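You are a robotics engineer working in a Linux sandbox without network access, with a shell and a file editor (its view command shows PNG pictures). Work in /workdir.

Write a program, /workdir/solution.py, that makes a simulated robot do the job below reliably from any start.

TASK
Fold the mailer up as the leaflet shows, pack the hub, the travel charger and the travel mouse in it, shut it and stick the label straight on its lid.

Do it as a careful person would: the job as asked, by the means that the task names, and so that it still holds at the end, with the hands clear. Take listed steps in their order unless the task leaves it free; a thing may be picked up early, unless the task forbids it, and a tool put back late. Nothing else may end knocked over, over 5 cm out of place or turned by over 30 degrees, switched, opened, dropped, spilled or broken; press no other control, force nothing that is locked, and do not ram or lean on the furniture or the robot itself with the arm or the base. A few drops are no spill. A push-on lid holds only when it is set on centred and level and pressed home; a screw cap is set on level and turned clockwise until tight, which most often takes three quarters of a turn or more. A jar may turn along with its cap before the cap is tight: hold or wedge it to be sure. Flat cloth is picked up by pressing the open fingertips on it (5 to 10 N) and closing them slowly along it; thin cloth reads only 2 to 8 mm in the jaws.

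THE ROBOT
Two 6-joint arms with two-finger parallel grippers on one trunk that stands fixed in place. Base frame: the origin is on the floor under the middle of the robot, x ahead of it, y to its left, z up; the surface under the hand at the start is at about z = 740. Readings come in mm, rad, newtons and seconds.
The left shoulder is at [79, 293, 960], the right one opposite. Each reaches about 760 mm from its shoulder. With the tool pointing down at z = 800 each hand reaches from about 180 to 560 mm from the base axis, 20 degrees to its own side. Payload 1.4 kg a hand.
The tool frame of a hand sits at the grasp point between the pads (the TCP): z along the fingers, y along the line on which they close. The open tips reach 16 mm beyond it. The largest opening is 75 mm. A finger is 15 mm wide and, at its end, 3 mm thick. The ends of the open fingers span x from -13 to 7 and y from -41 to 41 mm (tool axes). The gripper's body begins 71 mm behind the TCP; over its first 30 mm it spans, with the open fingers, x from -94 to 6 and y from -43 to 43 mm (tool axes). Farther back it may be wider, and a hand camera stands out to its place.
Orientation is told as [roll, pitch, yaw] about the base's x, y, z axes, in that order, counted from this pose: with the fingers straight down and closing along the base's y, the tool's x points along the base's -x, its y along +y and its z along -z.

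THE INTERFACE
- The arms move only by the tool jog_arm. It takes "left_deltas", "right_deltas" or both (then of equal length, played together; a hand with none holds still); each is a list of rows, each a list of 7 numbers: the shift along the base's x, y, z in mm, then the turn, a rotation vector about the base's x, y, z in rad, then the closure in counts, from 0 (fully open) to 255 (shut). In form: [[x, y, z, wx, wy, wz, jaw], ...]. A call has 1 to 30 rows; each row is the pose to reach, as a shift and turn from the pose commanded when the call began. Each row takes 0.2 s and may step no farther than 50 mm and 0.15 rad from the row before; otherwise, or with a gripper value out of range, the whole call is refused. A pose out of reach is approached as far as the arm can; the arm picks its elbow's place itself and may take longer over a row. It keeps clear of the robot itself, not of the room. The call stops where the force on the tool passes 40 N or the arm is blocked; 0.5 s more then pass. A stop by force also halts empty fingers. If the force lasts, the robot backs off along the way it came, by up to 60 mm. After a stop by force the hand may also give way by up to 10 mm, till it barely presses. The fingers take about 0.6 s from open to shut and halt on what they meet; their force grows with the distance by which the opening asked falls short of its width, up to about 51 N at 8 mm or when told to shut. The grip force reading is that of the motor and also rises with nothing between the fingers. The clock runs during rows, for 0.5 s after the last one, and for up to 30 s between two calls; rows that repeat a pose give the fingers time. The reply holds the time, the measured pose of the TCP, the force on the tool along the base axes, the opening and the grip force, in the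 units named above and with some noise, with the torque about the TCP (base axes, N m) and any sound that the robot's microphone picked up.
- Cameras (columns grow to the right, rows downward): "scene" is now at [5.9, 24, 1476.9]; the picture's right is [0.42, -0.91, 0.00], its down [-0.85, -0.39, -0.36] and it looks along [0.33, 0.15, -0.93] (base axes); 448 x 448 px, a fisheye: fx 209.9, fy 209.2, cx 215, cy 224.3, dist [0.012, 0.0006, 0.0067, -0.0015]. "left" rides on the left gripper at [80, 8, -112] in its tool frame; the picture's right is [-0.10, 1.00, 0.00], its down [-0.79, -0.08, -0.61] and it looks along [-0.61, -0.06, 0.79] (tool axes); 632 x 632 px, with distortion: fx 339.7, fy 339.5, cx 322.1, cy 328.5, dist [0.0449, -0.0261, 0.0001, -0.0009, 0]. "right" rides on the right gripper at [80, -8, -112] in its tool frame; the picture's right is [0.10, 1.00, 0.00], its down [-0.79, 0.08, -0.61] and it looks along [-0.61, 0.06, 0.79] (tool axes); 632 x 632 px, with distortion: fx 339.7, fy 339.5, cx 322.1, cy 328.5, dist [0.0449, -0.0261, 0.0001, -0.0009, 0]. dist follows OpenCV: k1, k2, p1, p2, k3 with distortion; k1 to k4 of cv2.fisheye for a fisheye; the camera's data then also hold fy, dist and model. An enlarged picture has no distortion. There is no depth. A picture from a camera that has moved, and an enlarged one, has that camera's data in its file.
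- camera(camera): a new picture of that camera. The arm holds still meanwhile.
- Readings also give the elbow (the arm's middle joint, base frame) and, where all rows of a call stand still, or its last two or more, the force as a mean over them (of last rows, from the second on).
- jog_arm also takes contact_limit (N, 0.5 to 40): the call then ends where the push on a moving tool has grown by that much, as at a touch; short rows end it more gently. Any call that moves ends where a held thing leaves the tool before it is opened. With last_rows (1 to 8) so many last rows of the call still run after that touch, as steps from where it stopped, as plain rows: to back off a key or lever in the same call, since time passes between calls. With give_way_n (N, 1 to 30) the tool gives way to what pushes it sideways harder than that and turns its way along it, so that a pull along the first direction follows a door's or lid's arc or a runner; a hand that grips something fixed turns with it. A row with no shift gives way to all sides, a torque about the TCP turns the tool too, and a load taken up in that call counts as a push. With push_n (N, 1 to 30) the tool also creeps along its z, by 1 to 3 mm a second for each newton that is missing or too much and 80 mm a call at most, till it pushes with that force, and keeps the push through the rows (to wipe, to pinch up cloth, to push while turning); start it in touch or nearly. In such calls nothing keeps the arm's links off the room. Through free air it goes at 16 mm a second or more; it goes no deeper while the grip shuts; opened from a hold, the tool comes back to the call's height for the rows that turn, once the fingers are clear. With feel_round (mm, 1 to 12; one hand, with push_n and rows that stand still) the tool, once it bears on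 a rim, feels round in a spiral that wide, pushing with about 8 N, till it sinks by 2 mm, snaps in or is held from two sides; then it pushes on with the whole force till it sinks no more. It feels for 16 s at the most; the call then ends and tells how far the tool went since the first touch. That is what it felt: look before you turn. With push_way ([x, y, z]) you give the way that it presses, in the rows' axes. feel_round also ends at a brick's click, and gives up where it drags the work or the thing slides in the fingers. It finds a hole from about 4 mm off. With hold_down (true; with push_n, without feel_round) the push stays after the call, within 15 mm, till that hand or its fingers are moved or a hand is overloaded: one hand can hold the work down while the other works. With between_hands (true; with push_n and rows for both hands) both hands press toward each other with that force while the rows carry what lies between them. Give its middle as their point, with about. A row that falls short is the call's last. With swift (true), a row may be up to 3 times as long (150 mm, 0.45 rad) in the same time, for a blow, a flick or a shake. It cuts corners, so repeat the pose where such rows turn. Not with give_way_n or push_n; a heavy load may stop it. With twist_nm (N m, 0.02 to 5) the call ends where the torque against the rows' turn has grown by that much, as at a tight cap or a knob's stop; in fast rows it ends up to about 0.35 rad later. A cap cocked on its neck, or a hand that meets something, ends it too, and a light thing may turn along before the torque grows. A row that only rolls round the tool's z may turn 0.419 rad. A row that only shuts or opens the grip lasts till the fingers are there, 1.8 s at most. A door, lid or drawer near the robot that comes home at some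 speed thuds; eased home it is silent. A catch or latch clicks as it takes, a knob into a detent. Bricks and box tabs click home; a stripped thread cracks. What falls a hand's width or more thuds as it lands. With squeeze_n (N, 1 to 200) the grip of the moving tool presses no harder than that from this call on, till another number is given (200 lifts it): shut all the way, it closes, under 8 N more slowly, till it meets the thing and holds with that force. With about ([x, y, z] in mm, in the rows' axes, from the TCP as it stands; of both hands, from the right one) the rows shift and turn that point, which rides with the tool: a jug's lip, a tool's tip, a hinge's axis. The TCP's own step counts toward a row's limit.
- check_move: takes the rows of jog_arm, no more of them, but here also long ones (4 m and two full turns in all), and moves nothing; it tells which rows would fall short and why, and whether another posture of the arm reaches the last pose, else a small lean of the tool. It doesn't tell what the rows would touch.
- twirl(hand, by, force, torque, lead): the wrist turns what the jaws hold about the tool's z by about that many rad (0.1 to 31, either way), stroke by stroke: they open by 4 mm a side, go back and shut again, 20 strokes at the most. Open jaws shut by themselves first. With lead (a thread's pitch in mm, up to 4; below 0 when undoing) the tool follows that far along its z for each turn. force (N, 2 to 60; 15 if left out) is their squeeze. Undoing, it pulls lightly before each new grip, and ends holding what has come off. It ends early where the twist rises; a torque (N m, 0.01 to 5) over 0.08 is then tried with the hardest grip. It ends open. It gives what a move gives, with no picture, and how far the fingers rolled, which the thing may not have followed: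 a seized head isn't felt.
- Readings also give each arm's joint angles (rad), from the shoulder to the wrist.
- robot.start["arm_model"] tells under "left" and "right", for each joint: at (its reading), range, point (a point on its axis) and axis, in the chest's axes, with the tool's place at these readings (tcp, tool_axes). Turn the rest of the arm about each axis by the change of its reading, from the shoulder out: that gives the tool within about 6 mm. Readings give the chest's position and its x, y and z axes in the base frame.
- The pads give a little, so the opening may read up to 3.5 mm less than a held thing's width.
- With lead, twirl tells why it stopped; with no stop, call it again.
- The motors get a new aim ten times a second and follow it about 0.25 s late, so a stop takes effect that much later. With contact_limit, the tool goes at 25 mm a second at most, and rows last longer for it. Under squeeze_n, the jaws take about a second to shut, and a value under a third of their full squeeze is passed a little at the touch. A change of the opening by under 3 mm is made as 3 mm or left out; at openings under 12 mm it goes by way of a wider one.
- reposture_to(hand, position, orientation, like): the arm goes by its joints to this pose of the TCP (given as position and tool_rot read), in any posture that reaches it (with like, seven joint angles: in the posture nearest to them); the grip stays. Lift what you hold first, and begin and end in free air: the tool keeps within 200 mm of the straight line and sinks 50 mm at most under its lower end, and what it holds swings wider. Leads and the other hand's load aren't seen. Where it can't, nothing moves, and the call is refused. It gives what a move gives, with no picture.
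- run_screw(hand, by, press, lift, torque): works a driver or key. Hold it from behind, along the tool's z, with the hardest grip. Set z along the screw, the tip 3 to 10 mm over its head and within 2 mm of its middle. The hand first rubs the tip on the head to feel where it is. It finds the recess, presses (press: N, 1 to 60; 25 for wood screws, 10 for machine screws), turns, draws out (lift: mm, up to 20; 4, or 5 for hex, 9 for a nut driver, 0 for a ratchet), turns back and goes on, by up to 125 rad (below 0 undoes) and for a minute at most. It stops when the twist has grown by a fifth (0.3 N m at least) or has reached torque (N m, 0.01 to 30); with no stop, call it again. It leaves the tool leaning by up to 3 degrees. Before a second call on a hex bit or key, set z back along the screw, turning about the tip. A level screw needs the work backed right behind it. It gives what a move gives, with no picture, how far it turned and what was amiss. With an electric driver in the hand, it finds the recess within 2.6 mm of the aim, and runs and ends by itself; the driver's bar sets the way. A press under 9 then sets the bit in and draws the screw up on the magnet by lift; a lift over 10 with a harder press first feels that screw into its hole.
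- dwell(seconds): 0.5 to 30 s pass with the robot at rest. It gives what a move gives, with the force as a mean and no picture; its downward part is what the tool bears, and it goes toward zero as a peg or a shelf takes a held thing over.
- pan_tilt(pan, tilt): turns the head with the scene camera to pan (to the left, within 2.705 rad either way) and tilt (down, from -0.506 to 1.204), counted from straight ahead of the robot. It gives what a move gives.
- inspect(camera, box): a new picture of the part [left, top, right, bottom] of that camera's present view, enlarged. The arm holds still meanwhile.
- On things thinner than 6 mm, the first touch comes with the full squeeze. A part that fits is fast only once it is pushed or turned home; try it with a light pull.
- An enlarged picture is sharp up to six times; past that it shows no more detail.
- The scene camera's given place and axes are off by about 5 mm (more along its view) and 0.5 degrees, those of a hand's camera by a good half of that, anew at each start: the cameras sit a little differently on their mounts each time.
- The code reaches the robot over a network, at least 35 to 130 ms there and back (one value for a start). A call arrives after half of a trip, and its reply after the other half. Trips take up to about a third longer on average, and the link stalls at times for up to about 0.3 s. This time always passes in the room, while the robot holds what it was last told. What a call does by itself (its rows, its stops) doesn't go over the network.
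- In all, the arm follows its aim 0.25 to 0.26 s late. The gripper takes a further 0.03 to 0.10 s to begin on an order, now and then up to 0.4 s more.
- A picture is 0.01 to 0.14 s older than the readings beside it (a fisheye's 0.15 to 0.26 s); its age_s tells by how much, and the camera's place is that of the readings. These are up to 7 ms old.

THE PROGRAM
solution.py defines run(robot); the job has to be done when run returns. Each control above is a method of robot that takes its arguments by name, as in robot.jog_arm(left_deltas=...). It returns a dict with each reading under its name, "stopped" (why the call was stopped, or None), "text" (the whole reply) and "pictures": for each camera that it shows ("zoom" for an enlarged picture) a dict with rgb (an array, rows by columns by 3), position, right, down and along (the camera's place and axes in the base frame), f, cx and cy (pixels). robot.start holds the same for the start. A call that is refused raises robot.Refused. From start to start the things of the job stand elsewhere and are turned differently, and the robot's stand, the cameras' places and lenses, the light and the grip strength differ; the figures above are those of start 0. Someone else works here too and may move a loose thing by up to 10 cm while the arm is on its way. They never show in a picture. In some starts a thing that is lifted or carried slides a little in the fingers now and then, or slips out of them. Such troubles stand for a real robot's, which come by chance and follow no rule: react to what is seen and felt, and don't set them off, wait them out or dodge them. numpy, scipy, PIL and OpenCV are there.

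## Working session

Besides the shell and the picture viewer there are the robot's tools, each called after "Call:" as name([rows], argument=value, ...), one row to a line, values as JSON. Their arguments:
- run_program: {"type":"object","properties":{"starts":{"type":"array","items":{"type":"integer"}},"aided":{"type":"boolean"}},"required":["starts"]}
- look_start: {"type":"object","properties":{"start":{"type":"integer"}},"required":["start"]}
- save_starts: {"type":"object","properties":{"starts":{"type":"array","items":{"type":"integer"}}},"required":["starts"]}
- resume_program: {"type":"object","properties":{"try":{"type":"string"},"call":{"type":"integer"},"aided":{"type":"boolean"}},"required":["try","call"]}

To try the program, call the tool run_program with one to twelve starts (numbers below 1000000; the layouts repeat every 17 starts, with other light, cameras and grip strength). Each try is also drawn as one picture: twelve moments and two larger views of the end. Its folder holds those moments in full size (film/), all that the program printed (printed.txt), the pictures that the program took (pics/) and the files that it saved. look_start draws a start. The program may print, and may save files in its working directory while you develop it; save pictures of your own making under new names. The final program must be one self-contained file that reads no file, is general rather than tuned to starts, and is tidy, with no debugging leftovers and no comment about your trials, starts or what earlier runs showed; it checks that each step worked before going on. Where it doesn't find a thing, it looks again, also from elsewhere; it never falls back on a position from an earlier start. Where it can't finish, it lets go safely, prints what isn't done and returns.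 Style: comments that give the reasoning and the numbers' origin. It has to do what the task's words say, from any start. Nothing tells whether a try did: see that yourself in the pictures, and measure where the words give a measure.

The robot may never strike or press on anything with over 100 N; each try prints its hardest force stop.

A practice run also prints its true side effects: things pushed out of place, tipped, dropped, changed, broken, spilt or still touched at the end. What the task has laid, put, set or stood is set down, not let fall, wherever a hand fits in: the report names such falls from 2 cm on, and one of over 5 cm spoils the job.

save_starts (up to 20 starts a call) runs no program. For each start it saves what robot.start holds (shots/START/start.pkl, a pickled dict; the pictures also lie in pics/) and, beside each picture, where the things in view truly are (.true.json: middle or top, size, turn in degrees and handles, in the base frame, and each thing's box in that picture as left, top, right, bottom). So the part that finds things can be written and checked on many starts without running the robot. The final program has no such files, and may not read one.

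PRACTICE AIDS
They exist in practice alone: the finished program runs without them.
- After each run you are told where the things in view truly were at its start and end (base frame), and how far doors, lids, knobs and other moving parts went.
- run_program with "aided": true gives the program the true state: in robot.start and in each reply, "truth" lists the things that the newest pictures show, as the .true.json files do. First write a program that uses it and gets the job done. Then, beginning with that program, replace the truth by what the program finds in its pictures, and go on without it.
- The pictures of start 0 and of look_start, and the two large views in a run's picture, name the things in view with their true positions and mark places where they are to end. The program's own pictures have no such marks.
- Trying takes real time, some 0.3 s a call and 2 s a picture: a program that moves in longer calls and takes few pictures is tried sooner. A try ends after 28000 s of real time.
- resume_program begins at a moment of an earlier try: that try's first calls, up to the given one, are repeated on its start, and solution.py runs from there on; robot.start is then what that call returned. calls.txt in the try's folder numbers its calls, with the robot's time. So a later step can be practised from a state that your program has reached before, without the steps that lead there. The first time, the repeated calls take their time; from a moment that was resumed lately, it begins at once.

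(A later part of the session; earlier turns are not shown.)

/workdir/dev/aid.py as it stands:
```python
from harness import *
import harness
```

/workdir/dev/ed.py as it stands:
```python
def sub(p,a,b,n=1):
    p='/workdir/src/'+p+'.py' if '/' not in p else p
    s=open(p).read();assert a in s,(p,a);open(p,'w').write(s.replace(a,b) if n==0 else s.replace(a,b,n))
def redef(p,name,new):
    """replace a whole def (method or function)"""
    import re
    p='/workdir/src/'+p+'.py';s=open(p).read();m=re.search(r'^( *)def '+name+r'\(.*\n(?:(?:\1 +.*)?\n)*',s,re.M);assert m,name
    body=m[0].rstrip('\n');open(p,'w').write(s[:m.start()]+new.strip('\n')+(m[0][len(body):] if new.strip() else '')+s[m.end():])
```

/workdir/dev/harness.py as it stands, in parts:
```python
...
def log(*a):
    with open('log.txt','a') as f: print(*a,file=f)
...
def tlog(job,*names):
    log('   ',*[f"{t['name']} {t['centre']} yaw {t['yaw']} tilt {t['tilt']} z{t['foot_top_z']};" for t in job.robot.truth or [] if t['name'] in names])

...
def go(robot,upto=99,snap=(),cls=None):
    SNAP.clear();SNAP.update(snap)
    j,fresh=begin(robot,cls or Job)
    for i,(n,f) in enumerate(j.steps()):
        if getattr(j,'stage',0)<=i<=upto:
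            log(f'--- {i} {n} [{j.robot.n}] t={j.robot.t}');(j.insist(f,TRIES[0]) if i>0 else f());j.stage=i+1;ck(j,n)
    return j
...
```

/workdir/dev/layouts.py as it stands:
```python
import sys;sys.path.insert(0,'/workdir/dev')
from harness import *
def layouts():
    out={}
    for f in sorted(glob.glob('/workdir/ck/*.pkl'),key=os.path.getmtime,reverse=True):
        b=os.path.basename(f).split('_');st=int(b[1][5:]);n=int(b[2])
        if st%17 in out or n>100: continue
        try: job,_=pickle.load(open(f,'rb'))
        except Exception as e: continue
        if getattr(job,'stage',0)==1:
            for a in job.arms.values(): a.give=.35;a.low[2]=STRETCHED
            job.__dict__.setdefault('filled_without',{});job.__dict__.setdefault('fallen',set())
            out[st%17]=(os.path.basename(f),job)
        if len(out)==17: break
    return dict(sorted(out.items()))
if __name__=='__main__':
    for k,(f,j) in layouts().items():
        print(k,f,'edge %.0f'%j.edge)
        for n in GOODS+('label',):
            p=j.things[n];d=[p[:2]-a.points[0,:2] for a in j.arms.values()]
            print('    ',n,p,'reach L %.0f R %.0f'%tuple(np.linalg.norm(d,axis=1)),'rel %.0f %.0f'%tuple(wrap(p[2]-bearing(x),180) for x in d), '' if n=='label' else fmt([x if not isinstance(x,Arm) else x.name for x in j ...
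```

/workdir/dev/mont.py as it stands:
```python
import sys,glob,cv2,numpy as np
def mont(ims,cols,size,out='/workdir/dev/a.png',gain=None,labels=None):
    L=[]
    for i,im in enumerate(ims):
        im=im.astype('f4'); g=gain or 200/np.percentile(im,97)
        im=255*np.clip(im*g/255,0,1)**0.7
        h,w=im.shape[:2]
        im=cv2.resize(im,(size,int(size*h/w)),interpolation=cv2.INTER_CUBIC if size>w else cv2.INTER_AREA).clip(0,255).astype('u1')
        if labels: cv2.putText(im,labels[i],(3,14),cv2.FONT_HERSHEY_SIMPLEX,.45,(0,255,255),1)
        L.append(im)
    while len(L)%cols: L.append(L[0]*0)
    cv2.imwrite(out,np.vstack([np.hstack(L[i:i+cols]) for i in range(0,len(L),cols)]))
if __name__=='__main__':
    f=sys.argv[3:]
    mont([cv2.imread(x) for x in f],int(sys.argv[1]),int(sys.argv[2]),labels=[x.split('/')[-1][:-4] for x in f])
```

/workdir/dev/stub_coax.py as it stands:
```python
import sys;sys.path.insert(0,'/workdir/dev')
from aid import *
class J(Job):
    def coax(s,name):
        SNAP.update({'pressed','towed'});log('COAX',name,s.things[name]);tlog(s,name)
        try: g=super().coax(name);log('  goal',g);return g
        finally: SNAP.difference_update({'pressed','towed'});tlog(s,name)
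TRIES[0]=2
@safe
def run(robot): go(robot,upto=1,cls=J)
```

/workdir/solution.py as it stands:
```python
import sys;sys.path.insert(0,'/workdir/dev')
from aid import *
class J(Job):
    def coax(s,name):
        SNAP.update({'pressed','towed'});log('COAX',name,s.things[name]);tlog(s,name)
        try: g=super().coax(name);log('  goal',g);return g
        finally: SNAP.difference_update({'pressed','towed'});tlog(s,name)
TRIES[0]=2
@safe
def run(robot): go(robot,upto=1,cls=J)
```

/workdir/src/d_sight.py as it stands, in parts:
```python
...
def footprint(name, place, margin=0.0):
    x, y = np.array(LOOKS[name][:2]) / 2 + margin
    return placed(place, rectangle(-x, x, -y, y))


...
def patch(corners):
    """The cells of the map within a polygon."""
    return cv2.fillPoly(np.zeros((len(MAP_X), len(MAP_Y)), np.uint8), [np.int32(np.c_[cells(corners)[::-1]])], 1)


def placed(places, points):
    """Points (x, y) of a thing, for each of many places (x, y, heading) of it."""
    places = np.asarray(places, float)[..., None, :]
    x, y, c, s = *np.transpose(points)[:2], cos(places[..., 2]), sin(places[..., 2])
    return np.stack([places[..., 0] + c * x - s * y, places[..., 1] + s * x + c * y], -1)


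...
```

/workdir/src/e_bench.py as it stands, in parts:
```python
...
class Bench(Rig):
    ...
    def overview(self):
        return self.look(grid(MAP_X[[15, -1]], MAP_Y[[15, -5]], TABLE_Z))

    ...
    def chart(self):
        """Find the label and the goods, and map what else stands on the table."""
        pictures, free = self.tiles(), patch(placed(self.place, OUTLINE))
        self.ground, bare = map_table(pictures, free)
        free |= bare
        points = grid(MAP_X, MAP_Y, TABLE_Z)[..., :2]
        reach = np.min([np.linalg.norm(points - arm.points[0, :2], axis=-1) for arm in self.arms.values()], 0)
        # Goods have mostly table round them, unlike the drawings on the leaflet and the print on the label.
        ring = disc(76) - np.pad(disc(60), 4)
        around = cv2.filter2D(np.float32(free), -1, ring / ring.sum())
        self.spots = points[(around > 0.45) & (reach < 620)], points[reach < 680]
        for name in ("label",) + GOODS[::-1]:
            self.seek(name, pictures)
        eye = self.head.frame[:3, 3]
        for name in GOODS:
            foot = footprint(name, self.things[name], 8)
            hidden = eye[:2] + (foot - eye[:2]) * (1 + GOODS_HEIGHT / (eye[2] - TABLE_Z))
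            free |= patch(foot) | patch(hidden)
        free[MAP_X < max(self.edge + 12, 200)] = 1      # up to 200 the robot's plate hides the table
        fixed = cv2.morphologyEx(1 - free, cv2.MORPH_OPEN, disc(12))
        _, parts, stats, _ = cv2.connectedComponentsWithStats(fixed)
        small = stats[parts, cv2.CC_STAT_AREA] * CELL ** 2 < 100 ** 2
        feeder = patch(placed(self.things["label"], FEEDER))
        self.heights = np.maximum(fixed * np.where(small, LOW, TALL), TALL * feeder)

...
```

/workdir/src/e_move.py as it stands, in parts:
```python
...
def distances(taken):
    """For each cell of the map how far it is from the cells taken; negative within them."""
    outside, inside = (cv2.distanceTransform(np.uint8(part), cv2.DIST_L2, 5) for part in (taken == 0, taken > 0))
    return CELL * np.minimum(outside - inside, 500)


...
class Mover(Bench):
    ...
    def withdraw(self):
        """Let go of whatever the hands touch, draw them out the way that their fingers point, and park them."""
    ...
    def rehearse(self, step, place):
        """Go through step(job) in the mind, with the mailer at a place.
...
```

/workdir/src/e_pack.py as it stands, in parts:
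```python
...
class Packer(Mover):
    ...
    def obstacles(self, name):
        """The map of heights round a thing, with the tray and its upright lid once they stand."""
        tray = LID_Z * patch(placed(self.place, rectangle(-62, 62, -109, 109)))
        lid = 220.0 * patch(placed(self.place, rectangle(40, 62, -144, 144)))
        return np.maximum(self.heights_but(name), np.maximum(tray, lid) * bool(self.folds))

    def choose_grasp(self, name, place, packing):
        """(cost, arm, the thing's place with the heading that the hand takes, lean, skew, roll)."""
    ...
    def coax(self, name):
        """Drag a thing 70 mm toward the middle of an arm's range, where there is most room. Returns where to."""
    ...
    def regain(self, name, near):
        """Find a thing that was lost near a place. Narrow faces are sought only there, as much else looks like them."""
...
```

Call:
run_program(starts=[215], aided=true)

```text
start 215: the program ran to its end; ended at 182 s after 159 calls; force stops 0; side effects: none; picture: runs/142_start215/film.png
truly, at the start (base frame, mm): mailer middle [438.0, -112.0, 741.0], turned -58.0 degrees; hub middle [386.0, 141.0, 748.0], turned 24.0 degrees; mailer inside top [442.0, -109.0, 743.0], turned -58.0 degrees; travel charger middle [312.0, -460.0, 751.0], turned -16.0 degrees; travel mouse middle [544.0, 191.0, 752.0], turned -13.0 degrees; label middle [460.0, -405.0, 815.0], turned -118.0 degrees; mailer left front ear middle [301.0, -51.0, 741.0], turned to -0.0 degrees (shut 90.0, open 0.0); mailer front wall middle [367.0, -157.0, 741.0], turned to 0.0 degrees (shut 90.0, open 0.0); mailer left inner wall middle [334.0, 54.0, 741.0], turned to 0.0 degrees (shut 90.0, open 0.0); mailer left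 wall top middle [351.0, 27.0, 741.0], turned to 0.0 degrees (shut 90.0, open 0.0); mailer left outer wall middle [368.0, 0.0, 741.0], turned to -0.0 degrees (shut 90.0, open 0.0); mailer right front ear middle [434.0, -262.0, 741.0], turned to -0.0 degrees (shut 90.0, open 0.0); mailer left back ear middle [443.0, 39.0, 741.0], turned to 0.0 degrees (shut 90.0, open 0.0); mailer right outer wall middle [509.0, -223.0, 741.0], turned to -0.0 degrees (shut 90.0, open 0.0); mailer right wall top middle [526.0, -250.0, 741.0], turned to 0.0 degrees (shut 90.0, open 0.0); mailer right inner wall middle [542.0, -277.0, 741.0], turned to 0.0 degrees (shut 90.0, open 0.0)
truly, at the end (base frame, mm): mailer middle [438.0, -112.0, 741.0], turned -58.0 degrees; hub middle [473.0, 323.0, 748.0], turned 4.0 degrees; mailer inside top [442.0, -109.0, 743.0], turned -58.0 degrees; travel charger middle [312.0, -460.0, 751.0], turned -16.0 degrees; travel mouse middle [567.0, 214.0, 752.0], turned -138.0 degrees; label middle [460.0, -405.0, 815.0], turned -118.0 degrees; orange clip caddy middle [340.0, 300.0, 759.0], turned -84.0 degrees; label feeder middle [493.0, -423.0, 777.0], turned -118.0 degrees; mailer right front ear middle [434.0, -262.0, 741.0], turned to -0.0 degrees (shut 90.0, open 0.0); mailer front wall middle [367.0, -157.0, 741.0], turned to 0.0 degrees (shut 90.0, open 0.0); mailer right wall top middle [526.0, -250.0, 741.0], turned to 0.0 degrees (shut 90.0, open 0.0); mailer right inner wall middle [542.0, -277.0, 741.0], turned to 0.0 degrees (shut 90.0, open 0.0); mailer right outer wall middle [509.0, -223.0, 741.0], turned to -0.0 degrees (shut 90.0, open 0.0)
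truly, parts that move: mailer left front ear turns from 90 (shut) to 0 (open) degrees: -0 at the start, -0 to -0 on the way, -0 at the end; mailer front wall turns from 90 (shut) to 0 (open) degrees: 0 at the start, 0 to 0 on the way, 0 at the end; mailer left inner wall turns from 90 (shut) to 0 (open) degrees: 0 at the start, 0 to 0 on the way, 0 at the end; mailer left wall top turns from 90 (shut) to 0 (open) degrees: 0 at the start, 0 to 0 on the way, 0 at the end; mailer left outer wall turns from 90 (shut) to 0 (open) degrees: -0 at the start, -0 to -0 on the way, -0 at the end; mailer right front ear turns from 90 (shut) to 0 (open) degrees: -0 at the start, -0 to -0 on the way, -0 at the end; mailer left back ear turns from 90 (shut) to 0 (open) degrees: 0 at the start, 0 to 0 on the way, 0 at the end; mailer right outer wall turns from 90 (shut) to 0 (open) degrees: -0 at the start, -0 to -0 on the way, -0 at the end
```

```bash
cd /workdir && cat runs/142_start215/log.txt; ls runs/142_start215/snaps; python dev/mont.py 3 480 runs/142_start215/snaps/*{sight,pressed,towed}*.png
```

```text
--- 0 finding the things [0] t=0.0
[55] seek label (0.65,[ 464.  -403.1  -28. ]) err[-1.4 -0.1 -0.1]
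[55] seek travel mouse (0.56,[549.4 191.6  73.6]) err[ 0.9 -1.5 -3.5]
[55] seek travel charger (0.65,[ 316.5 -457.9   74.6]) err[-0.9  0.3  0.5]
[55] seek hub (0.55,[391.5 142.5  23.9]) err[ 1.  -0.4 -0.2]
CHECKPOINT finding the things 142_start215 56
--- 1 making room [56] t=90.8
[106] note 1 -1 (142.00,[293.5 -10.    0. ]) (60.00,[355. -20.   0.]) (83.00,[355. -20.   0.]) (110.00,[355. -50. -15.]) (80.00,[375. -10.   0.])
[111] sight travel mouse 0.55 [-1.9 -2.8  3.8] err[-1.  -4.3  0.3]
[115] gripped: box 438,-112,741 h32 B~0 | l off [-0.7 -0.9  1.3] F [ 2 -1  2] g54.1
[122] put: box 438,-112,741 h32 B~0 | l off [-1.8 -0.3 -4.6] F [ 3  0 -2] g71.2
[132] seek travel mouse (0.56,[570.5 214.5 -41.6]) err[-0.9 -1.6  6.3]
[135] sight hub 0.55 [ 0.   0.5 -0.8] err[ 1.   0.1 -1. ]
[139] gripped: box 438,-112,741 h32 B~0 F~-0 | l off [-0.9  0.2 -0.4] F [0 0 1] g33.3
[146] put: box 438,-112,741 h32 B~0 | l off [-1.7 -1.5 -4.2] F [-1  0 -1] g50.4
[156] seek hub (0.38,[477.9 323.5   3.6]) err[ 0.6 -1.5 -0.5]
CHECKPOINT making room 142_start215 159
0111_sight.pkl
0111_sight.png
0135_sight.pkl
0135_sight.png[ WARN:0@0.027] global loadsave.cpp:275 findDecoder imread_('runs/142_start215/snaps/*pressed*.png'): can't open/read file: check file path/integrity
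[ WARN:0@0.027] global loadsave.cpp:275 findDecoder imread_('runs/142_start215/snaps/*towed*.png'): can't open/read file: check file path/integrity
Traceback (most recent call last):
  File "/workdir/dev/mont.py", line 15, in <module>
    mont([cv2.imread(x) for x in f],int(sys.argv[1]),int(sys.argv[2]),labels=[x.split('/')[-1][:-4] for x in f])
    ~~~~^^^^^^^^^^^^^^^^^^^^^^^^^^^^^^^^^^^^^^^^^^^^^^^^^^^^^^^^^^^^^^^^^^^^^^^^^^^^^^^^^^^^^^^^^^^^^^^^^^^^^^^^
  File "/workdir/dev/mont.py", line 5, in mont
    im=im.astype('f4'); g=gain or 200/np.percentile(im,97)
       ^^^^^^^^^
AttributeError: 'NoneType' object has no attribute 'astype'
```

View /workdir/dev/a.png

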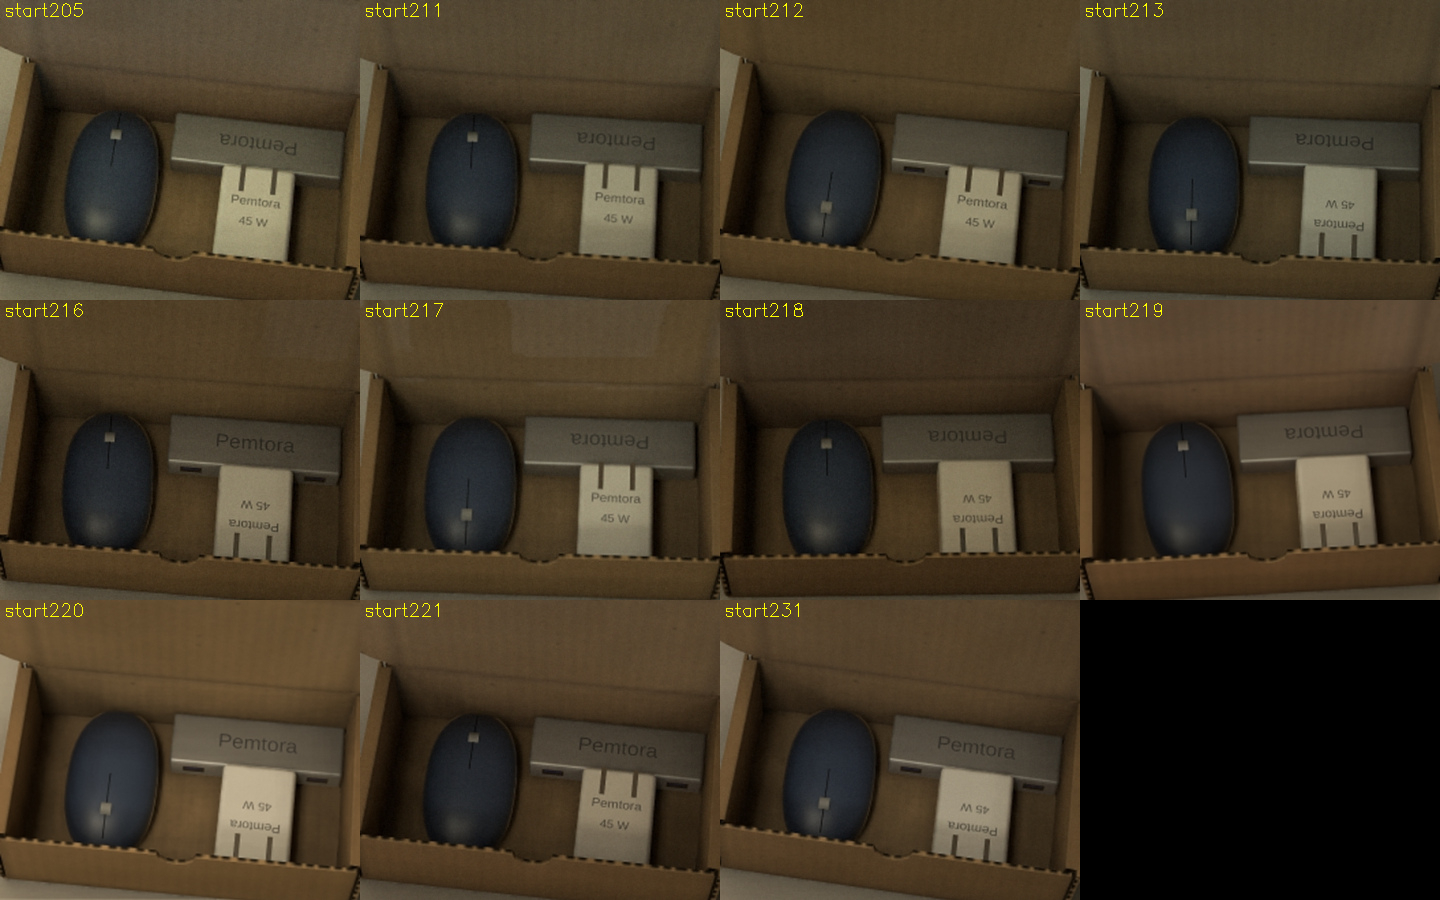

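```bash
cd /workdir && rm ck/142_start215_159* && sed 's/^def run(robot): go(robot,upto=1,cls=J)/def run(robot): jump(robot,1,upto=1,cls=J)/' dev/stub_coax.py > solution.py && sed -n 100,130p runs/141_start215/calls.txt
```

```text
100 116.8 s check_move
101 118.3 s check_move
102 118.4 s check_move
103 118.5 s check_move
104 118.6 s check_move
105 118.7 s check_move
106 123.3 s jog_arm
107 124.9 s jog_arm
108 125.8 s jog_arm
109 126.8 s jog_arm
110 126.9 s camera
111 128.1 s jog_arm
112 129.3 s jog_arm
113 130.5 s jog_arm
114 131.7 s jog_arm
115 136.1 s jog_arm
116 136.1 s inspect
117 137.2 s jog_arm
118 137.3 s inspect
119 137.3 s inspect
120 137.4 s inspect
121 137.5 s inspect
122 137.5 s inspect
123 137.6 s inspect
124 137.7 s inspect
125 137.7 s inspect
126 139.7 s jog_arm
127 140.8 s jog_arm
128 142.0 s jog_arm
129 143.2 s jog_arm
130 144.4 s jog_arm
```

Call:
resume_program(try="141_start215", call=298, aided=true)

```text
start 215: the program ran to its end; ended at 382 s after 156 calls; force stops 0; side effects: none; picture: runs/143_start215/film.png
truly, at the start (base frame, mm): mailer middle [438.0, -112.0, 741.0], turned -58.0 degrees; hub middle [386.0, 141.0, 748.0], turned 24.0 degrees; mailer inside top [442.0, -109.0, 743.0], turned -58.0 degrees; travel charger middle [312.0, -460.0, 751.0], turned -16.0 degrees; travel mouse middle [544.0, 191.0, 752.0], turned -13.0 degrees; label middle [460.0, -405.0, 815.0], turned -118.0 degrees; mailer left front ear middle [301.0, -51.0, 741.0], turned to -0.0 degrees (shut 90.0, open 0.0); mailer front wall middle [367.0, -157.0, 741.0], turned to 0.0 degrees (shut 90.0, open 0.0); mailer left inner wall middle [334.0, 54.0, 741.0], turned to 0.0 degrees (shut 90.0, open 0.0); mailer left wall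 top middle [351.0, 27.0, 741.0], turned to 0.0 degrees (shut 90.0, open 0.0); mailer left outer wall middle [368.0, 0.0, 741.0], turned to -0.0 degrees (shut 90.0, open 0.0); mailer right front ear middle [434.0, -262.0, 741.0], turned to -0.0 degrees (shut 90.0, open 0.0); mailer left back ear middle [443.0, 39.0, 741.0], turned to 0.0 degrees (shut 90.0, open 0.0); mailer right outer wall middle [509.0, -223.0, 741.0], turned to -0.0 degrees (shut 90.0, open 0.0); mailer right wall top middle [526.0, -250.0, 741.0], turned to 0.0 degrees (shut 90.0, open 0.0); mailer right inner wall middle [542.0, -277.0, 741.0], turned to 0.0 degrees (shut 90.0, open 0.0)
truly, at the end (base frame, mm): mailer middle [438.0, -112.0, 741.0], turned -58.0 degrees; hub middle [473.0, 323.0, 748.0], turned 3.0 degrees; mailer inside top [442.0, -109.0, 743.0], turned -58.0 degrees; travel charger middle [312.0, -460.0, 751.0], turned -16.0 degrees; travel mouse middle [566.0, 217.0, 752.0], turned -137.0 degrees; label middle [460.0, -405.0, 815.0], turned -118.0 degrees; orange clip caddy middle [340.0, 300.0, 759.0], turned -84.0 degrees; label feeder middle [493.0, -423.0, 777.0], turned -118.0 degrees; mailer right front ear middle [434.0, -262.0, 741.0], turned to -0.0 degrees (shut 90.0, open 0.0); mailer front wall middle [367.0, -157.0, 741.0], turned to 0.0 degrees (shut 90.0, open 0.0); mailer right wall top middle [526.0, -250.0, 741.0], turned to 0.0 degrees (shut 90.0, open 0.0); mailer right inner wall middle [542.0, -277.0, 741.0], turned to 0.0 degrees (shut 90.0, open 0.0); mailer right outer wall middle [509.0, -223.0, 741.0], turned to -0.0 degrees (shut 90.0, open 0.0)
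truly, parts that move: mailer left front ear turns from 90 (shut) to 0 (open) degrees: -0 at the start, -0 to -0 on the way, -0 at the end; mailer front wall turns from 90 (shut) to 0 (open) degrees: 0 at the start, 0 to 0 on the way, 0 at the end; mailer left inner wall turns from 90 (shut) to 0 (open) degrees: 0 at the start, 0 to 0 on the way, 0 at the end; mailer left wall top turns from 90 (shut) to 0 (open) degrees: 0 at the start, 0 to 0 on the way, 0 at the end; mailer left outer wall turns from 90 (shut) to 0 (open) degrees: -0 at the start, -0 to -0 on the way, -0 at the end; mailer right front ear turns from 90 (shut) to 0 (open) degrees: -0 at the start, -0 to -0 on the way, -0 at the end; mailer left back ear turns from 90 (shut) to 0 (open) degrees: 0 at the start, 0 to 0 on the way, 0 at the end; mailer right outer wall turns from 90 (shut) to 0 (open) degrees: -0 at the start, -0 to -0 on the way, -0 at the end
```

```bash
cd /workdir && cat runs/143_start215/log.txt; python dev/mont.py 3 480 $(ls runs/143_start215/snaps/*.png | grep -v edge | head -6)
```

```text
RESUMED /workdir/ck/142_start215_56_t90.8.pkl 243.1
--- 1 making room [58] t=244.6
[108] note 1 -1 (142.00,[293.5 -10.    0. ]) (60.00,[355. -20.   0.]) (83.00,[355. -20.   0.]) (110.00,[355. -50. -15.]) (80.00,[375. -10.   0.])
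[113] sight travel mouse 0.10 [ 28.6 -23.6 -22.5] err[-26.5  -8.2 -26. ]
[119] note edge (0.52,[602.9 174.4  73. ])
[128] seek travel mouse (0.49,[605.  173.6  70.4]) err[ 0.5 -2.6 -6.7]
COAX travel mouse [605.  173.6  70.4]
    travel mouse [600.0, 174.0, 752.0] yaw -13.0 tilt 0 z[740.0, 763.0];
[135] pressed: box 438,-112,741 h32 B~0 | l off [ 1.7  0.7 -1.6] F [-6  0 15] g0.0
[143] towed: box 438,-112,741 h32 B~0 | l off [ 15.2 -11.9   0.8] F [ 5 -1 14] g0.0
  goal [536.8 189.4  70.4]
    travel mouse [524.0, 193.0, 752.0] yaw -13.0 tilt 0 z[740.0, 763.0];
[151] note edge (0.55,[528.4 192.4  70.5])
[160] seek travel mouse (0.54,[528.6 192.9  71.9]) err[ 0.1 -2.2 -5.2]
[163] sight travel mouse 0.57 [2.5 2.9 5.5] err[2.6 0.7 0.3]
[167] gripped: box 438,-112,741 h32 B~0 | l off [-1.  -1.4 -0.1] F [0 0 2] g54.3
[174] put: box 438,-112,741 h32 B~0 | l off [-1.   0.4 -4.7] F [ 0  0 -1] g71.5
[184] seek travel mouse (0.54,[569.4 217.5 -41.4]) err[-1.  -1.6  5.5]
[188] sight hub 0.57 [ 0.   1.1 -0.2] err[ 1.   0.7 -0.4]
[192] gripped: box 438,-112,741 h32 B~0 F~-0 | l off [-0.4 -0.3 -2.3] F [-1  0  0] g33.5
[199] put: box 438,-112,741 h32 B~0 | l off [-1.4  0.7 -4.7] F [ 1 -1 -1] g50.4
[209] seek hub (0.39,[478.3 321.9   3. ]) err[ 1.  -3.1 -0.1]
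CHECKPOINT making room 143_start215 212
```

View /workdir/dev/a.png

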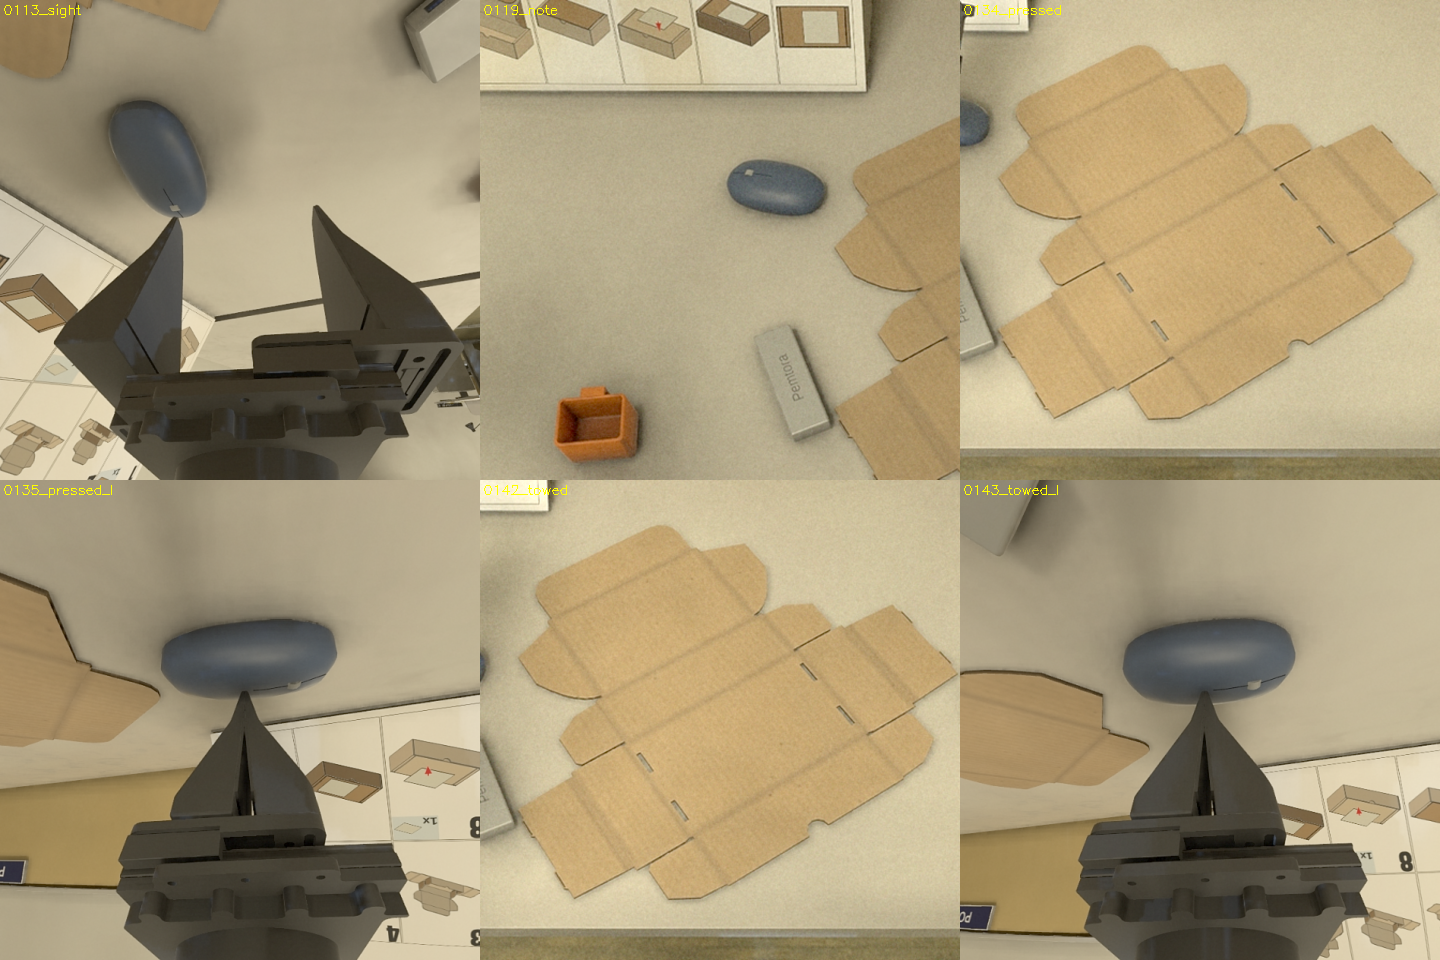

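```bash
cd /workdir && cat > dev/moved.py <<'EOF'
from layouts import *
import collections
tot=collections.Counter()
for k,(f,j) in layouts().items():
    if k%2!=int(sys.argv[1]): continue
    j.meets_body=lambda *a:False
    blank=patch(placed(j.place,OUTLINE))
    for n in GOODS:
        p0=j.things[n].copy()
        for d in (70,100):
            for w in range(0,360,45):
                p=p0+[d*cos(w),d*sin(w),0];j.things[n]=p
                fp=footprint(n,p)
                if np.any(patch(fp)&((j.obstacles(n)>0)|blank)) or fp[:,0].min()<j.edge: continue
                tot['n']+=1;o=[]
                sp=np.linalg.norm(j.spots[0]-p[:2],axis=1).min()
                if sp>10: o.append('nospot %.0f'%sp)
                for i in range(4):
                    c=j.choose_grasp(n,j.things[n],False)[0]
                    if c<np.inf:
                        if c>=25 or o: o.append('cost %.0f'%c)
                        break
                    got=[]
                    r=j.rehearse(lambda t:(t.__dict__.update(catch_up=lambda e:0,haul=t.play),got.append(t.coax(n))),j.place)
                    if not got: o.append('NO COAX');tot['fail']+=1;break
                    j.things[n]=got[0];o.append('coax %s room %.0f'%(got[0][:2],distances(j.obstacles(n)+blank)[patch(footprint(n,got[0]))>0].min()));tot['coax']+=1
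                if o: print(k,n,d,w,p,'reach %.0f'%np.linalg.norm(p[:2]-j.arms[BERTHS[n].side].points[0,:2]),*o,flush=True)
        j.things[n]=p0
print(tot)
EOF
cd dev && (python moved.py 0 > /tmp/m0.txt 2>&1 & python moved.py 1 > /tmp/m1.txt 2>&1; wait); cat /tmp/m0.txt /tmp/m1.txt
```

```text
8 travel charger 100 90 [ 295.6 -349.5   63.5] reach 241 cost 39
10 hub 100 0 [693.  295.8 -76.8] reach 633 nospot 13 cost 32
12 travel charger 70 135 [ 204.  -302.1  -31.6] reach 144 nospot 20 cost 12
12 travel charger 70 225 [ 204.  -401.1  -31.6] reach 176 nospot 22 cost 12
12 travel mouse 70 180 [220.5  66.9  86.6] reach 283 nospot 28 coax [260.2   9.3] room 37 cost 0
12 travel mouse 100 135 [219.8 137.6  86.6] reach 228 coax [268.9  87.7] room 51 cost 0
12 travel mouse 100 180 [190.5  66.9  86.6] reach 267 nospot 45 coax [224.7   5.8] room 70 cost 12
12 travel mouse 100 225 [219.8  -3.8  86.6] reach 343 coax [252.4 -65.8] room 23 cost 0
14 travel mouse 70 315 [582.4  24.4  48.6] reach 591 cost 64
14 travel mouse 100 315 [603.6   3.2  48.6] reach 619 cost 64
Counter({'n': 235, 'coax': 4})
11 travel mouse 70 0 [619.4 191.6  73.6] reach 570 coax [550.7 204.9] room 42 cost 0
11 travel mouse 100 0 [649.4 191.6  73.6] reach 599 coax [580.6 204.3] room 50 cost 12
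Counter({'n': 208, 'coax': 2})
```

```bash
cd /workdir && python - <<'EOF'
import sys;sys.path.insert(0,'/workdir/dev')
from ed import *
sub('e_bench','''        free |= bare
''','''        free |= bare
        free[(MAP_X > self.edge) & (MAP_X < 200)] = 1       # there the robot's plate hides the table
''')
sub('e_bench','''        free[MAP_X < max(self.edge + 12, 200)] = 1      # up to 200 the robot's plate hides the table
''','''        free[MAP_X < self.edge + 12] = 1
''')
sub('e_bench','(reach < 620)','(reach < 640)')
EOF
cat > dev/stub_coax2.py <<'EOF'
import sys;sys.path.insert(0,'/workdir/dev')
from aid import *
@safe
def run(robot):
    j=go(robot,upto=0,snap={'towed'})
    for n in GOODS[::-1]:
        log('COAX',n,j.things[n]);tlog(j,n)
        try: g=j.coax(n)
        except Stuck as e: log('STUCK',e);g=j.things[n]
        log('  goal',g);j.withdraw();j.regain(n,g[:2]);j.overview();tlog(j,n)
EOF
cp dev/stub_coax2.py solution.py
```

```text
(no output)
```

Call:
run_program(starts=[216,217,221], aided=true)

```text
start 216: the program ran to its end; ended at 181 s after 135 calls; force stops 0; side effects: none; picture: runs/144_start216/film.png
truly, at the start (base frame, mm): mailer middle [415.0, -124.0, 741.0], turned -105.0 degrees; hub middle [381.0, 288.0, 748.0], turned -59.0 degrees; mailer inside top [419.0, -125.0, 743.0], turned -105.0 degrees; travel charger middle [250.0, -357.0, 751.0], turned 58.0 degrees; travel mouse middle [288.0, 62.0, 752.0], turned 178.0 degrees; label middle [432.0, -462.0, 815.0], turned -102.0 degrees; mailer right inner wall middle [365.0, -313.0, 741.0], turned to 0.0 degrees (shut 90.0, open 0.0); mailer right wall top middle [373.0, -283.0, 741.0], turned to 0.0 degrees (shut 90.0, open 0.0); mailer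 right outer wall middle [382.0, -252.0, 741.0], turned to -0.0 degrees (shut 90.0, open 0.0); label feeder middle [469.0, -469.0, 777.0], turned -102.0 degrees; mailer left front ear middle [366.0, 18.0, 741.0], turned to -0.0 degrees (shut 90.0, open 0.0); mailer right front ear middle [303.0, -224.0, 741.0], turned to -0.0 degrees (shut 90.0, open 0.0); mailer right back ear middle [464.0, -267.0, 741.0], turned to 0.0 degrees (shut 90.0, open 0.0); mailer front wall middle [333.0, -103.0, 741.0], turned to 0.0 degrees (shut 90.0, open 0.0); mailer left outer wall middle [449.0, 3.0, 741.0], turned to -0.0 degrees (shut 90.0, open 0.0); mailer left wall top middle [457.0, 34.0, 741.0], turned to 0.0 degrees (shut 90.0, open 0.0)
truly, at the end (base frame, mm): mailer middle [415.0, -124.0, 741.0], turned -105.0 degrees; hub middle [460.0, 286.0, 748.0], turned -59.0 degrees; mailer inside top [419.0, -125.0, 743.0], turned -105.0 degrees; travel charger middle [328.0, -378.0, 751.0], turned 58.0 degrees; travel mouse middle [311.0, 155.0, 752.0], turned 177.0 degrees; label middle [432.0, -462.0, 815.0], turned -102.0 degrees; orange clip caddy middle [240.0, 300.0, 759.0], turned -84.0 degrees; mailer right inner wall middle [365.0, -313.0, 741.0], turned to 0.0 degrees (shut 90.0, open 0.0); label feeder middle [469.0, -469.0, 777.0], turned -102.0 degrees; mailer right wall top middle [373.0, -283.0, 741.0], turned to 0.0 degrees (shut 90.0, open 0.0); mailer right front ear middle [303.0, -224.0, 741.0], turned to -0.0 degrees (shut 90.0, open 0.0); mailer right outer wall middle [382.0, -252.0, 741.0], turned to -0.0 degrees (shut 90.0, open 0.0); mailer right back ear middle [464.0, -267.0, 741.0], turned to 0.0 degrees (shut 90.0, open 0.0); grooved post middle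 [495.0, 750.0, 876.0], turned -90.0 degrees; mailer right lid wing middle [550.0, -277.0, 741.0], turned to 0.0 degrees (shut 90.0, open 0.0); mailer front wall middle [333.0, -103.0, 741.0], turned to 0.0 degrees (shut 90.0, open 0.0)
truly, parts that move: mailer right inner wall turns from 90 (shut) to 0 (open) degrees: 0 at the start, 0 to 0 on the way, 0 at the end; mailer right wall top turns from 90 (shut) to 0 (open) degrees: 0 at the start, 0 to 0 on the way, 0 at the end; mailer right outer wall turns from 90 (shut) to 0 (open) degrees: -0 at the start, -0 to -0 on the way, -0 at the end; mailer left front ear turns from 90 (shut) to 0 (open) degrees: -0 at the start, -0 to -0 on the way, -0 at the end; mailer right front ear turns from 90 (shut) to 0 (open) degrees: -0 at the start, -0 to -0 on the way, -0 at the end; mailer right back ear turns from 90 (shut) to 0 (open) degrees: 0 at the start, 0 to 0 on the way, 0 at the end; mailer front wall turns from 90 (shut) to 0 (open) degrees: 0 at the start, 0 to 0 on the way, 0 at the end; mailer left outer wall turns from 90 (shut) to 0 (open) degrees: -0 at the start, -0 to -0 on the way, -0 at the end

start 217: the program ran to its end; ended at 170 s after 137 calls; force stops 0; side effects: none; picture: runs/144_start217/film.png
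truly, at the start (base frame, mm): mailer middle [428.0, 73.0, 741.0], turned -68.0 degrees; hub middle [637.0, 309.0, 748.0], turned -99.0 degrees; mailer inside top [431.0, 74.0, 743.0], turned -68.0 degrees; travel charger middle [435.0, -226.0, 751.0], turned -64.0 degrees; travel mouse middle [484.0, 335.0, 752.0], turned 107.0 degrees; label middle [588.0, -209.0, 815.0], turned -124.0 degrees; orange clip caddy middle [340.0, 450.0, 759.0], turned -84.0 degrees; mailer left inner wall middle [354.0, 253.0, 741.0], turned to 0.0 degrees (shut 90.0, open 0.0); mailer left wall top middle [366.0, 224.0, 741.0], turned to 0.0 degrees (shut 90.0, open 0.0); mailer left outer wall middle [378.0, 195.0, 741.0], turned to -0.0 degrees (shut 90.0, open 0.0); mailer left front ear middle [303.0, 157.0, 741.0], turned to -0.0 degrees (shut 90.0, open 0.0); mailer left back ear middle [458.0, 220.0, 741.0], turned to 0.0 degrees (shut 90.0, open 0.0); mailer left lid wing middle [542.0, 241.0, 741.0], turned to 0.0 degrees (shut 90.0, open 0.0)
truly, at the end (base frame, mm): mailer middle [428.0, 73.0, 741.0], turned -68.0 degrees; hub middle [577.0, 363.0, 748.0], turned -98.0 degrees; mailer inside top [431.0, 74.0, 743.0], turned -68.0 degrees; travel charger middle [357.0, -242.0, 751.0], turned -64.0 degrees; travel mouse middle [403.0, 355.0, 752.0], turned 108.0 degrees; label middle [588.0, -209.0, 815.0], turned -124.0 degrees; orange clip caddy middle [340.0, 450.0, 759.0], turned -84.0 degrees; mailer left inner wall middle [354.0, 253.0, 741.0], turned to 0.0 degrees (shut 90.0, open 0.0); mailer left wall top middle [366.0, 224.0, 741.0], turned to 0.0 degrees (shut 90.0, open 0.0); mailer left outer wall middle [378.0, 195.0, 741.0], turned to -0.0 degrees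 (shut 90.0, open 0.0); mailer left front ear middle [303.0, 157.0, 741.0], turned to -0.0 degrees (shut 90.0, open 0.0); mailer left back ear middle [458.0, 220.0, 741.0], turned to 0.0 degrees (shut 90.0, open 0.0); mailer left lid wing middle [542.0, 241.0, 741.0], turned to 0.0 degrees (shut 90.0, open 0.0)
truly, parts that move: mailer left inner wall turns from 90 (shut) to 0 (open) degrees: 0 at the start, 0 to 0 on the way, 0 at the end; mailer left wall top turns from 90 (shut) to 0 (open) degrees: 0 at the start, 0 to 0 on the way, 0 at the end; mailer left outer wall turns from 90 (shut) to 0 (open) degrees: -0 at the start, -0 to -0 on the way, -0 at the end; mailer left front ear turns from 90 (shut) to 0 (open) degrees: -0 at the start, -0 to -0 on the way, -0 at the end; mailer left back ear turns from 90 (shut) to 0 (open) degrees: 0 at the start, 0 to 0 on the way, 0 at the end; mailer left lid wing turns from 90 (shut) to 0 (open) degrees: 0 at the start, 0 to 0 on the way, 0 at the end; mailer back wall turns from 90 (shut) to 0 (open) degrees: -0 at the start, -0 to -0 on the way, -0 at the end; mailer front wall turns from 90 (shut) to 0 (open) degrees: 0 at the start, 0 to 0 on the way, 0 at the end

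start 221: the program ran to its end; ended at 161 s after 139 calls; force stops 0; side effects: none; picture: runs/144_start221/film.png
truly, at the start (base frame, mm): mailer middle [472.0, 66.0, 741.0], turned 54.0 degrees; hub middle [414.0, 405.0, 748.0], turned -14.0 degrees; mailer inside top [469.0, 69.0, 743.0], turned 54.0 degrees; travel charger middle [306.0, -187.0, 751.0], turned -113.0 degrees; travel mouse middle [601.0, 321.0, 752.0], turned -124.0 degrees; label middle [531.0, -356.0, 815.0], turned -105.0 degrees; mailer tuck flap middle [272.0, 212.0, 741.0], turned to -0.0 degrees (shut 90.0, open 0.0); mailer left inner wall middle [358.0, -91.0, 741.0], turned to 0.0 degrees (shut 90.0, open 0.0); mailer lid middle [336.0, 165.0, 741.0], turned to -0.0 degrees (shut 90.0, open 0.0); mailer right lid wing middle [402.0, 257.0, 741.0], turned to 0.0 degrees (shut 90.0, open 0.0); mailer left wall top middle [376.0, -66.0, 741.0], turned to 0.0 degrees (shut 90.0, open 0.0); mailer left outer wall middle [395.0, -40.0, 741.0], turned to -0.0 degrees (shut 90.0, open 0.0); mailer back wall middle [404.0, 116.0, 741.0], turned to -0.0 degrees (shut 90.0, open 0.0); mailer left back ear middle [331.0, 15.0, 741.0], turned to 0.0 degrees (shut 90.0, open 0.0); mailer right back ear middle [478.0, 217.0, 741.0], turned to 0.0 degrees (shut 90.0, open 0.0); mailer left front ear middle [467.0, -84.0, 741.0], turned to -0.0 degrees (shut 90.0, open 0.0)
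truly, at the end (base frame, mm): mailer middle [472.0, 66.0, 741.0], turned 54.0 degrees; hub middle [482.0, 452.0, 748.0], turned -14.0 degrees; mailer inside top [469.0, 69.0, 743.0], turned 54.0 degrees; travel charger middle [387.0, -178.0, 751.0], turned -113.0 degrees; travel mouse middle [525.0, 347.0, 752.0], turned -124.0 degrees; label middle [531.0, -356.0, 815.0], turned -105.0 degrees; orange clip caddy middle [290.0, 400.0, 759.0], turned -84.0 degrees; mailer tuck flap middle [272.0, 212.0, 741.0], turned to -0.0 degrees (shut 90.0, open 0.0); mailer right lid wing middle [402.0, 257.0, 741.0], turned to 0.0 degrees (shut 90.0, open 0.0); mailer lid middle [336.0, 165.0, 741.0], turned to -0.0 degrees (shut 90.0, open 0.0); label feeder middle [567.0, -366.0, 777.0], turned -105.0 degrees; mailer right back ear middle [478.0, 217.0, 741.0], turned to 0.0 degrees (shut 90.0, open 0.0); mailer left inner wall middle [358.0, -91.0, 741.0], turned to 0.0 degrees (shut 90.0, open 0.0)
truly, parts that move: mailer tuck flap turns from 90 (shut) to 0 (open) degrees: -0 at the start, -0 to -0 on the way, -0 at the end; mailer left inner wall turns from 90 (shut) to 0 (open) degrees: 0 at the start, 0 to 0 on the way, 0 at the end; mailer lid turns from 90 (shut) to 0 (open) degrees: -0 at the start, -0 to -0 on the way, -0 at the end; mailer right lid wing turns from 90 (shut) to 0 (open) degrees: 0 at the start, 0 to 0 on the way, 0 at the end; mailer left wall top turns from 90 (shut) to 0 (open) degrees: 0 at the start, 0 to 0 on the way, 0 at the end; mailer left outer wall turns from 90 (shut) to 0 (open) degrees: -0 at the start, -0 to -0 on the way, -0 at the end; mailer back wall turns from 90 (shut) to 0 (open) degrees: -0 at the start, -0 to -0 on the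 way, -0 at the end; mailer left back ear turns from 90 (shut) to 0 (open) degrees: 0 at the start, 0 to 0 on the way, 0 at the end
```

```bash
cd /workdir && for s in 216 217 221; do grep -v "note edge" runs/144_start$s/log.txt | cut -c1-170; done
```

```text
--- 0 finding the things [0] t=0.0
[55] seek label (0.65,[ 431.4 -452.2  -11.5]) err[-0.8  1.3  0.4]
[55] seek travel mouse (0.70,[288.1  71.4  85.9]) err[ 0.8  1.2 -2.2]
[55] seek travel charger (0.66,[ 250.1 -347.6  -31.4]) err[0.1 1.2 0.5]
[55] seek hub (0.49,[379.4 295.  -59.4]) err[-0.6 -1.4 -0.5]
CHECKPOINT finding the things 144_start216 56
COAX travel mouse [288.1  71.4  85.9]
    travel mouse [288.0, 62.0, 752.0] yaw 178.0 tilt 0 z[740.0, 763.0];
[61] pressed: box 415,-124,741 h-15 B~0 F~-0 | l off [ 0.2 -0.7 -3.8] F [-2  3  1] g0.0
[68] towed: box 415,-124,741 h-15 B~0 F~-0 | l off [ 3.7 -7.9 -6.6] F [ 2 -2 -1] g0.0
  goal [294.1   1.7  85.9]
[85] seek travel mouse (0.68,[310.6 163.4  85.5]) err[ 0.4  0.1 -1.6]
    travel mouse [311.0, 155.0, 752.0] yaw 177.0 tilt 0 z[740.0, 763.0];
COAX travel charger [ 250.1 -347.6  -31.4]
    travel charger [250.0, -357.0, 751.0] yaw 58.0 tilt 0 z[740.0, 762.0];
[91] pressed: box 415,-124,741 h-15 B~0 F~-0 | r off [-0.9  0.6  0.1] F [ 2  0 13] g0.0
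[98] towed: box 415,-124,741 h-15 B~0 F~-0 | r off [-10.3  -1.   -0.2] F [-5  0 12] g0.0
  goal [ 318.  -364.6  -31.4]
[114] seek travel charger (0.70,[ 328.6 -368.6  -32. ]) err[ 0.5  1.1 -0.1]
    travel charger [328.0, -378.0, 751.0] yaw 58.0 tilt 0 z[740.0, 762.0];
COAX hub [379.4 295.  -59.4]
    hub [381.0, 288.0, 748.0] yaw -59.0 tilt 0 z[740.0, 757.0];
[119] pressed: box 415,-124,741 h-15 B~0 F~-0 | l off [ 1.6 -0.  -4.1] F [ 1 -1  1] g0.0
[126] towed: box 415,-124,741 h-15 B~0 F~-0 | l off [-3.5 -3.5 -0.9] F [-6 -1  8] g0.0
  goal [449.4 293.9 -59.4]
    hub [460.0, 286.0, 748.0] yaw -59.0 tilt 0 z[740.0, 757.0];
--- 0 finding the things [0] t=0.0
[55] seek label (0.65,[ 591.  -206.9  -33.9]) err[-0.2  1.2 -0. ]
[55] seek travel mouse (0.53,[483.4 334.1  19.7]) err[-2.9 -1.7  2.6]
[55] seek travel charger (0.70,[ 438.1 -224.5   26.6]) err[-0.2  0.8  0.5]
[55] seek hub (0.35,[639.  308.4  80. ]) err[-0.3 -1.6 -1.1]
CHECKPOINT finding the things 144_start217 56
COAX travel mouse [483.4 334.1  19.7]
    travel mouse [484.0, 335.0, 752.0] yaw 107.0 tilt 0 z[740.0, 763.0];
[61] pressed: box 428,73,741 h22 B~0 F~-0 | l off [-0.5  1.  -0.2] F [ 0  0 15] g0.0
[69] towed: box 428,73,741 h22 B~0 F~-0 | l off [-7.  -4.4  0.5] F [ 3 -3 16] g0.0
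  goal [415.9 352.7  19.7]
[85] seek travel mouse (0.47,[403.4 354.9  21. ]) err[-1.8 -0.7  2.9]
    travel mouse [403.0, 355.0, 752.0] yaw 108.0 tilt 0 z[740.0, 763.0];
COAX travel charger [ 438.1 -224.5   26.6]
    travel charger [435.0, -226.0, 751.0] yaw -64.0 tilt 0 z[740.0, 762.0];
[92] pressed: box 428,73,741 h22 B~0 F~-0 | r off [ 0.5 -0.  -0. ] F [ 4  1 15] g0.0
[98] towed: box 428,73,741 h22 B~0 F~-0 | r off [ 1.9  0.3 -0.1] F [ 5  1 15] g0.0
  goal [ 369.4 -238.2   26.6]
[114] seek travel charger (0.71,[ 360.9 -240.    26.6]) err[0.6 1.5 0.5]
    travel charger [357.0, -242.0, 751.0] yaw -64.0 tilt 0 z[740.0, 762.0];
COAX hub [639.  308.4  80. ]
    hub [637.0, 309.0, 748.0] yaw -99.0 tilt 0 z[740.0, 757.0];
[121] pressed: box 428,73,741 h22 B~0 | l off [-6.   2.5 -6.9] F [-1  1 11] g0.0
[128] towed: box 428,73,741 h22 B~0 | l off [ 8.5 -1.2 -0.5] F [ 5 -1  9] g0.0
  goal [584.7 352.6  80. ]
    hub [577.0, 363.0, 748.0] yaw -98.0 tilt 0 z[740.0, 757.0];
--- 0 finding the things [0] t=0.0
[55] seek label (0.63,[ 524.6 -356.6  -14.9]) err[ 0.1 -0.3 -0.1]
[55] seek travel mouse (0.50,[588.  319.5 -30.5]) err[-4.4 -1.4  3.3]
[55] seek travel charger (0.75,[ 299.  -187.6  -22.6]) err[0.  0.5 0.2]
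[55] seek hub (0.42,[402.5 400.9 -14.4]) err[-2.6 -3.4 -0.6]
CHECKPOINT finding the things 144_start221 56
COAX travel mouse [588.  319.5 -30.5]
    travel mouse [601.0, 321.0, 752.0] yaw -124.0 tilt 0 z[740.0, 763.0];
[62] pressed: box 472,66,741 h144 B~0 F~-0 | l off [ 0.9 -0.5 -0.3] F [-3 -1 16] g0.0
[70] towed: box 472,66,741 h144 B~0 F~-0 | l off [-14.4 -12.1   0.6] F [ 4 -1 12] g0.0
  goal [521.4 341.  -30.5]
[86] seek travel mouse (0.53,[513.6 345.4 -28.6]) err[-2.7 -1.2  5.2]
    travel mouse [525.0, 347.0, 752.0] yaw -124.0 tilt 0 z[740.0, 763.0];
COAX travel charger [ 299.  -187.6  -22.6]
    travel charger [306.0, -187.0, 751.0] yaw -113.0 tilt 0 z[740.0, 762.0];
[92] pressed: box 472,66,741 h144 B~0 F~-0 | r off [-1.5 -0.1 -0.4] F [ 1  1 17] g0.0
[99] towed: box 472,66,741 h144 B~0 F~-0 | r off [4.9 1.1 0.1] F [-4  0 10] g0.0
  goal [ 368.7 -181.3  -22.6]
[115] seek travel charger (0.74,[ 380.  -178.5  -23.2]) err[ 0.1  0.3 -0.4]
    travel charger [387.0, -178.0, 751.0] yaw -113.0 tilt 0 z[740.0, 762.0];
COAX hub [402.5 400.9 -14.4]
    hub [414.0, 405.0, 748.0] yaw -14.0 tilt 0 z[740.0, 757.0];
[122] pressed: box 472,66,741 h144 B~0 F~-0 | l off [ 1.8 -0.3 -4. ] F [ 2  0 10] g0.0
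[130] towed: box 472,66,741 h144 B~0 | l off [ 1.3 10.2 -1.3] F [ 1 -1 15] g0.0
  goal [458.8 442.5 -14.4]
    hub [482.0, 452.0, 748.0] yaw -14.0 tilt 0 z[740.0, 757.0];
```

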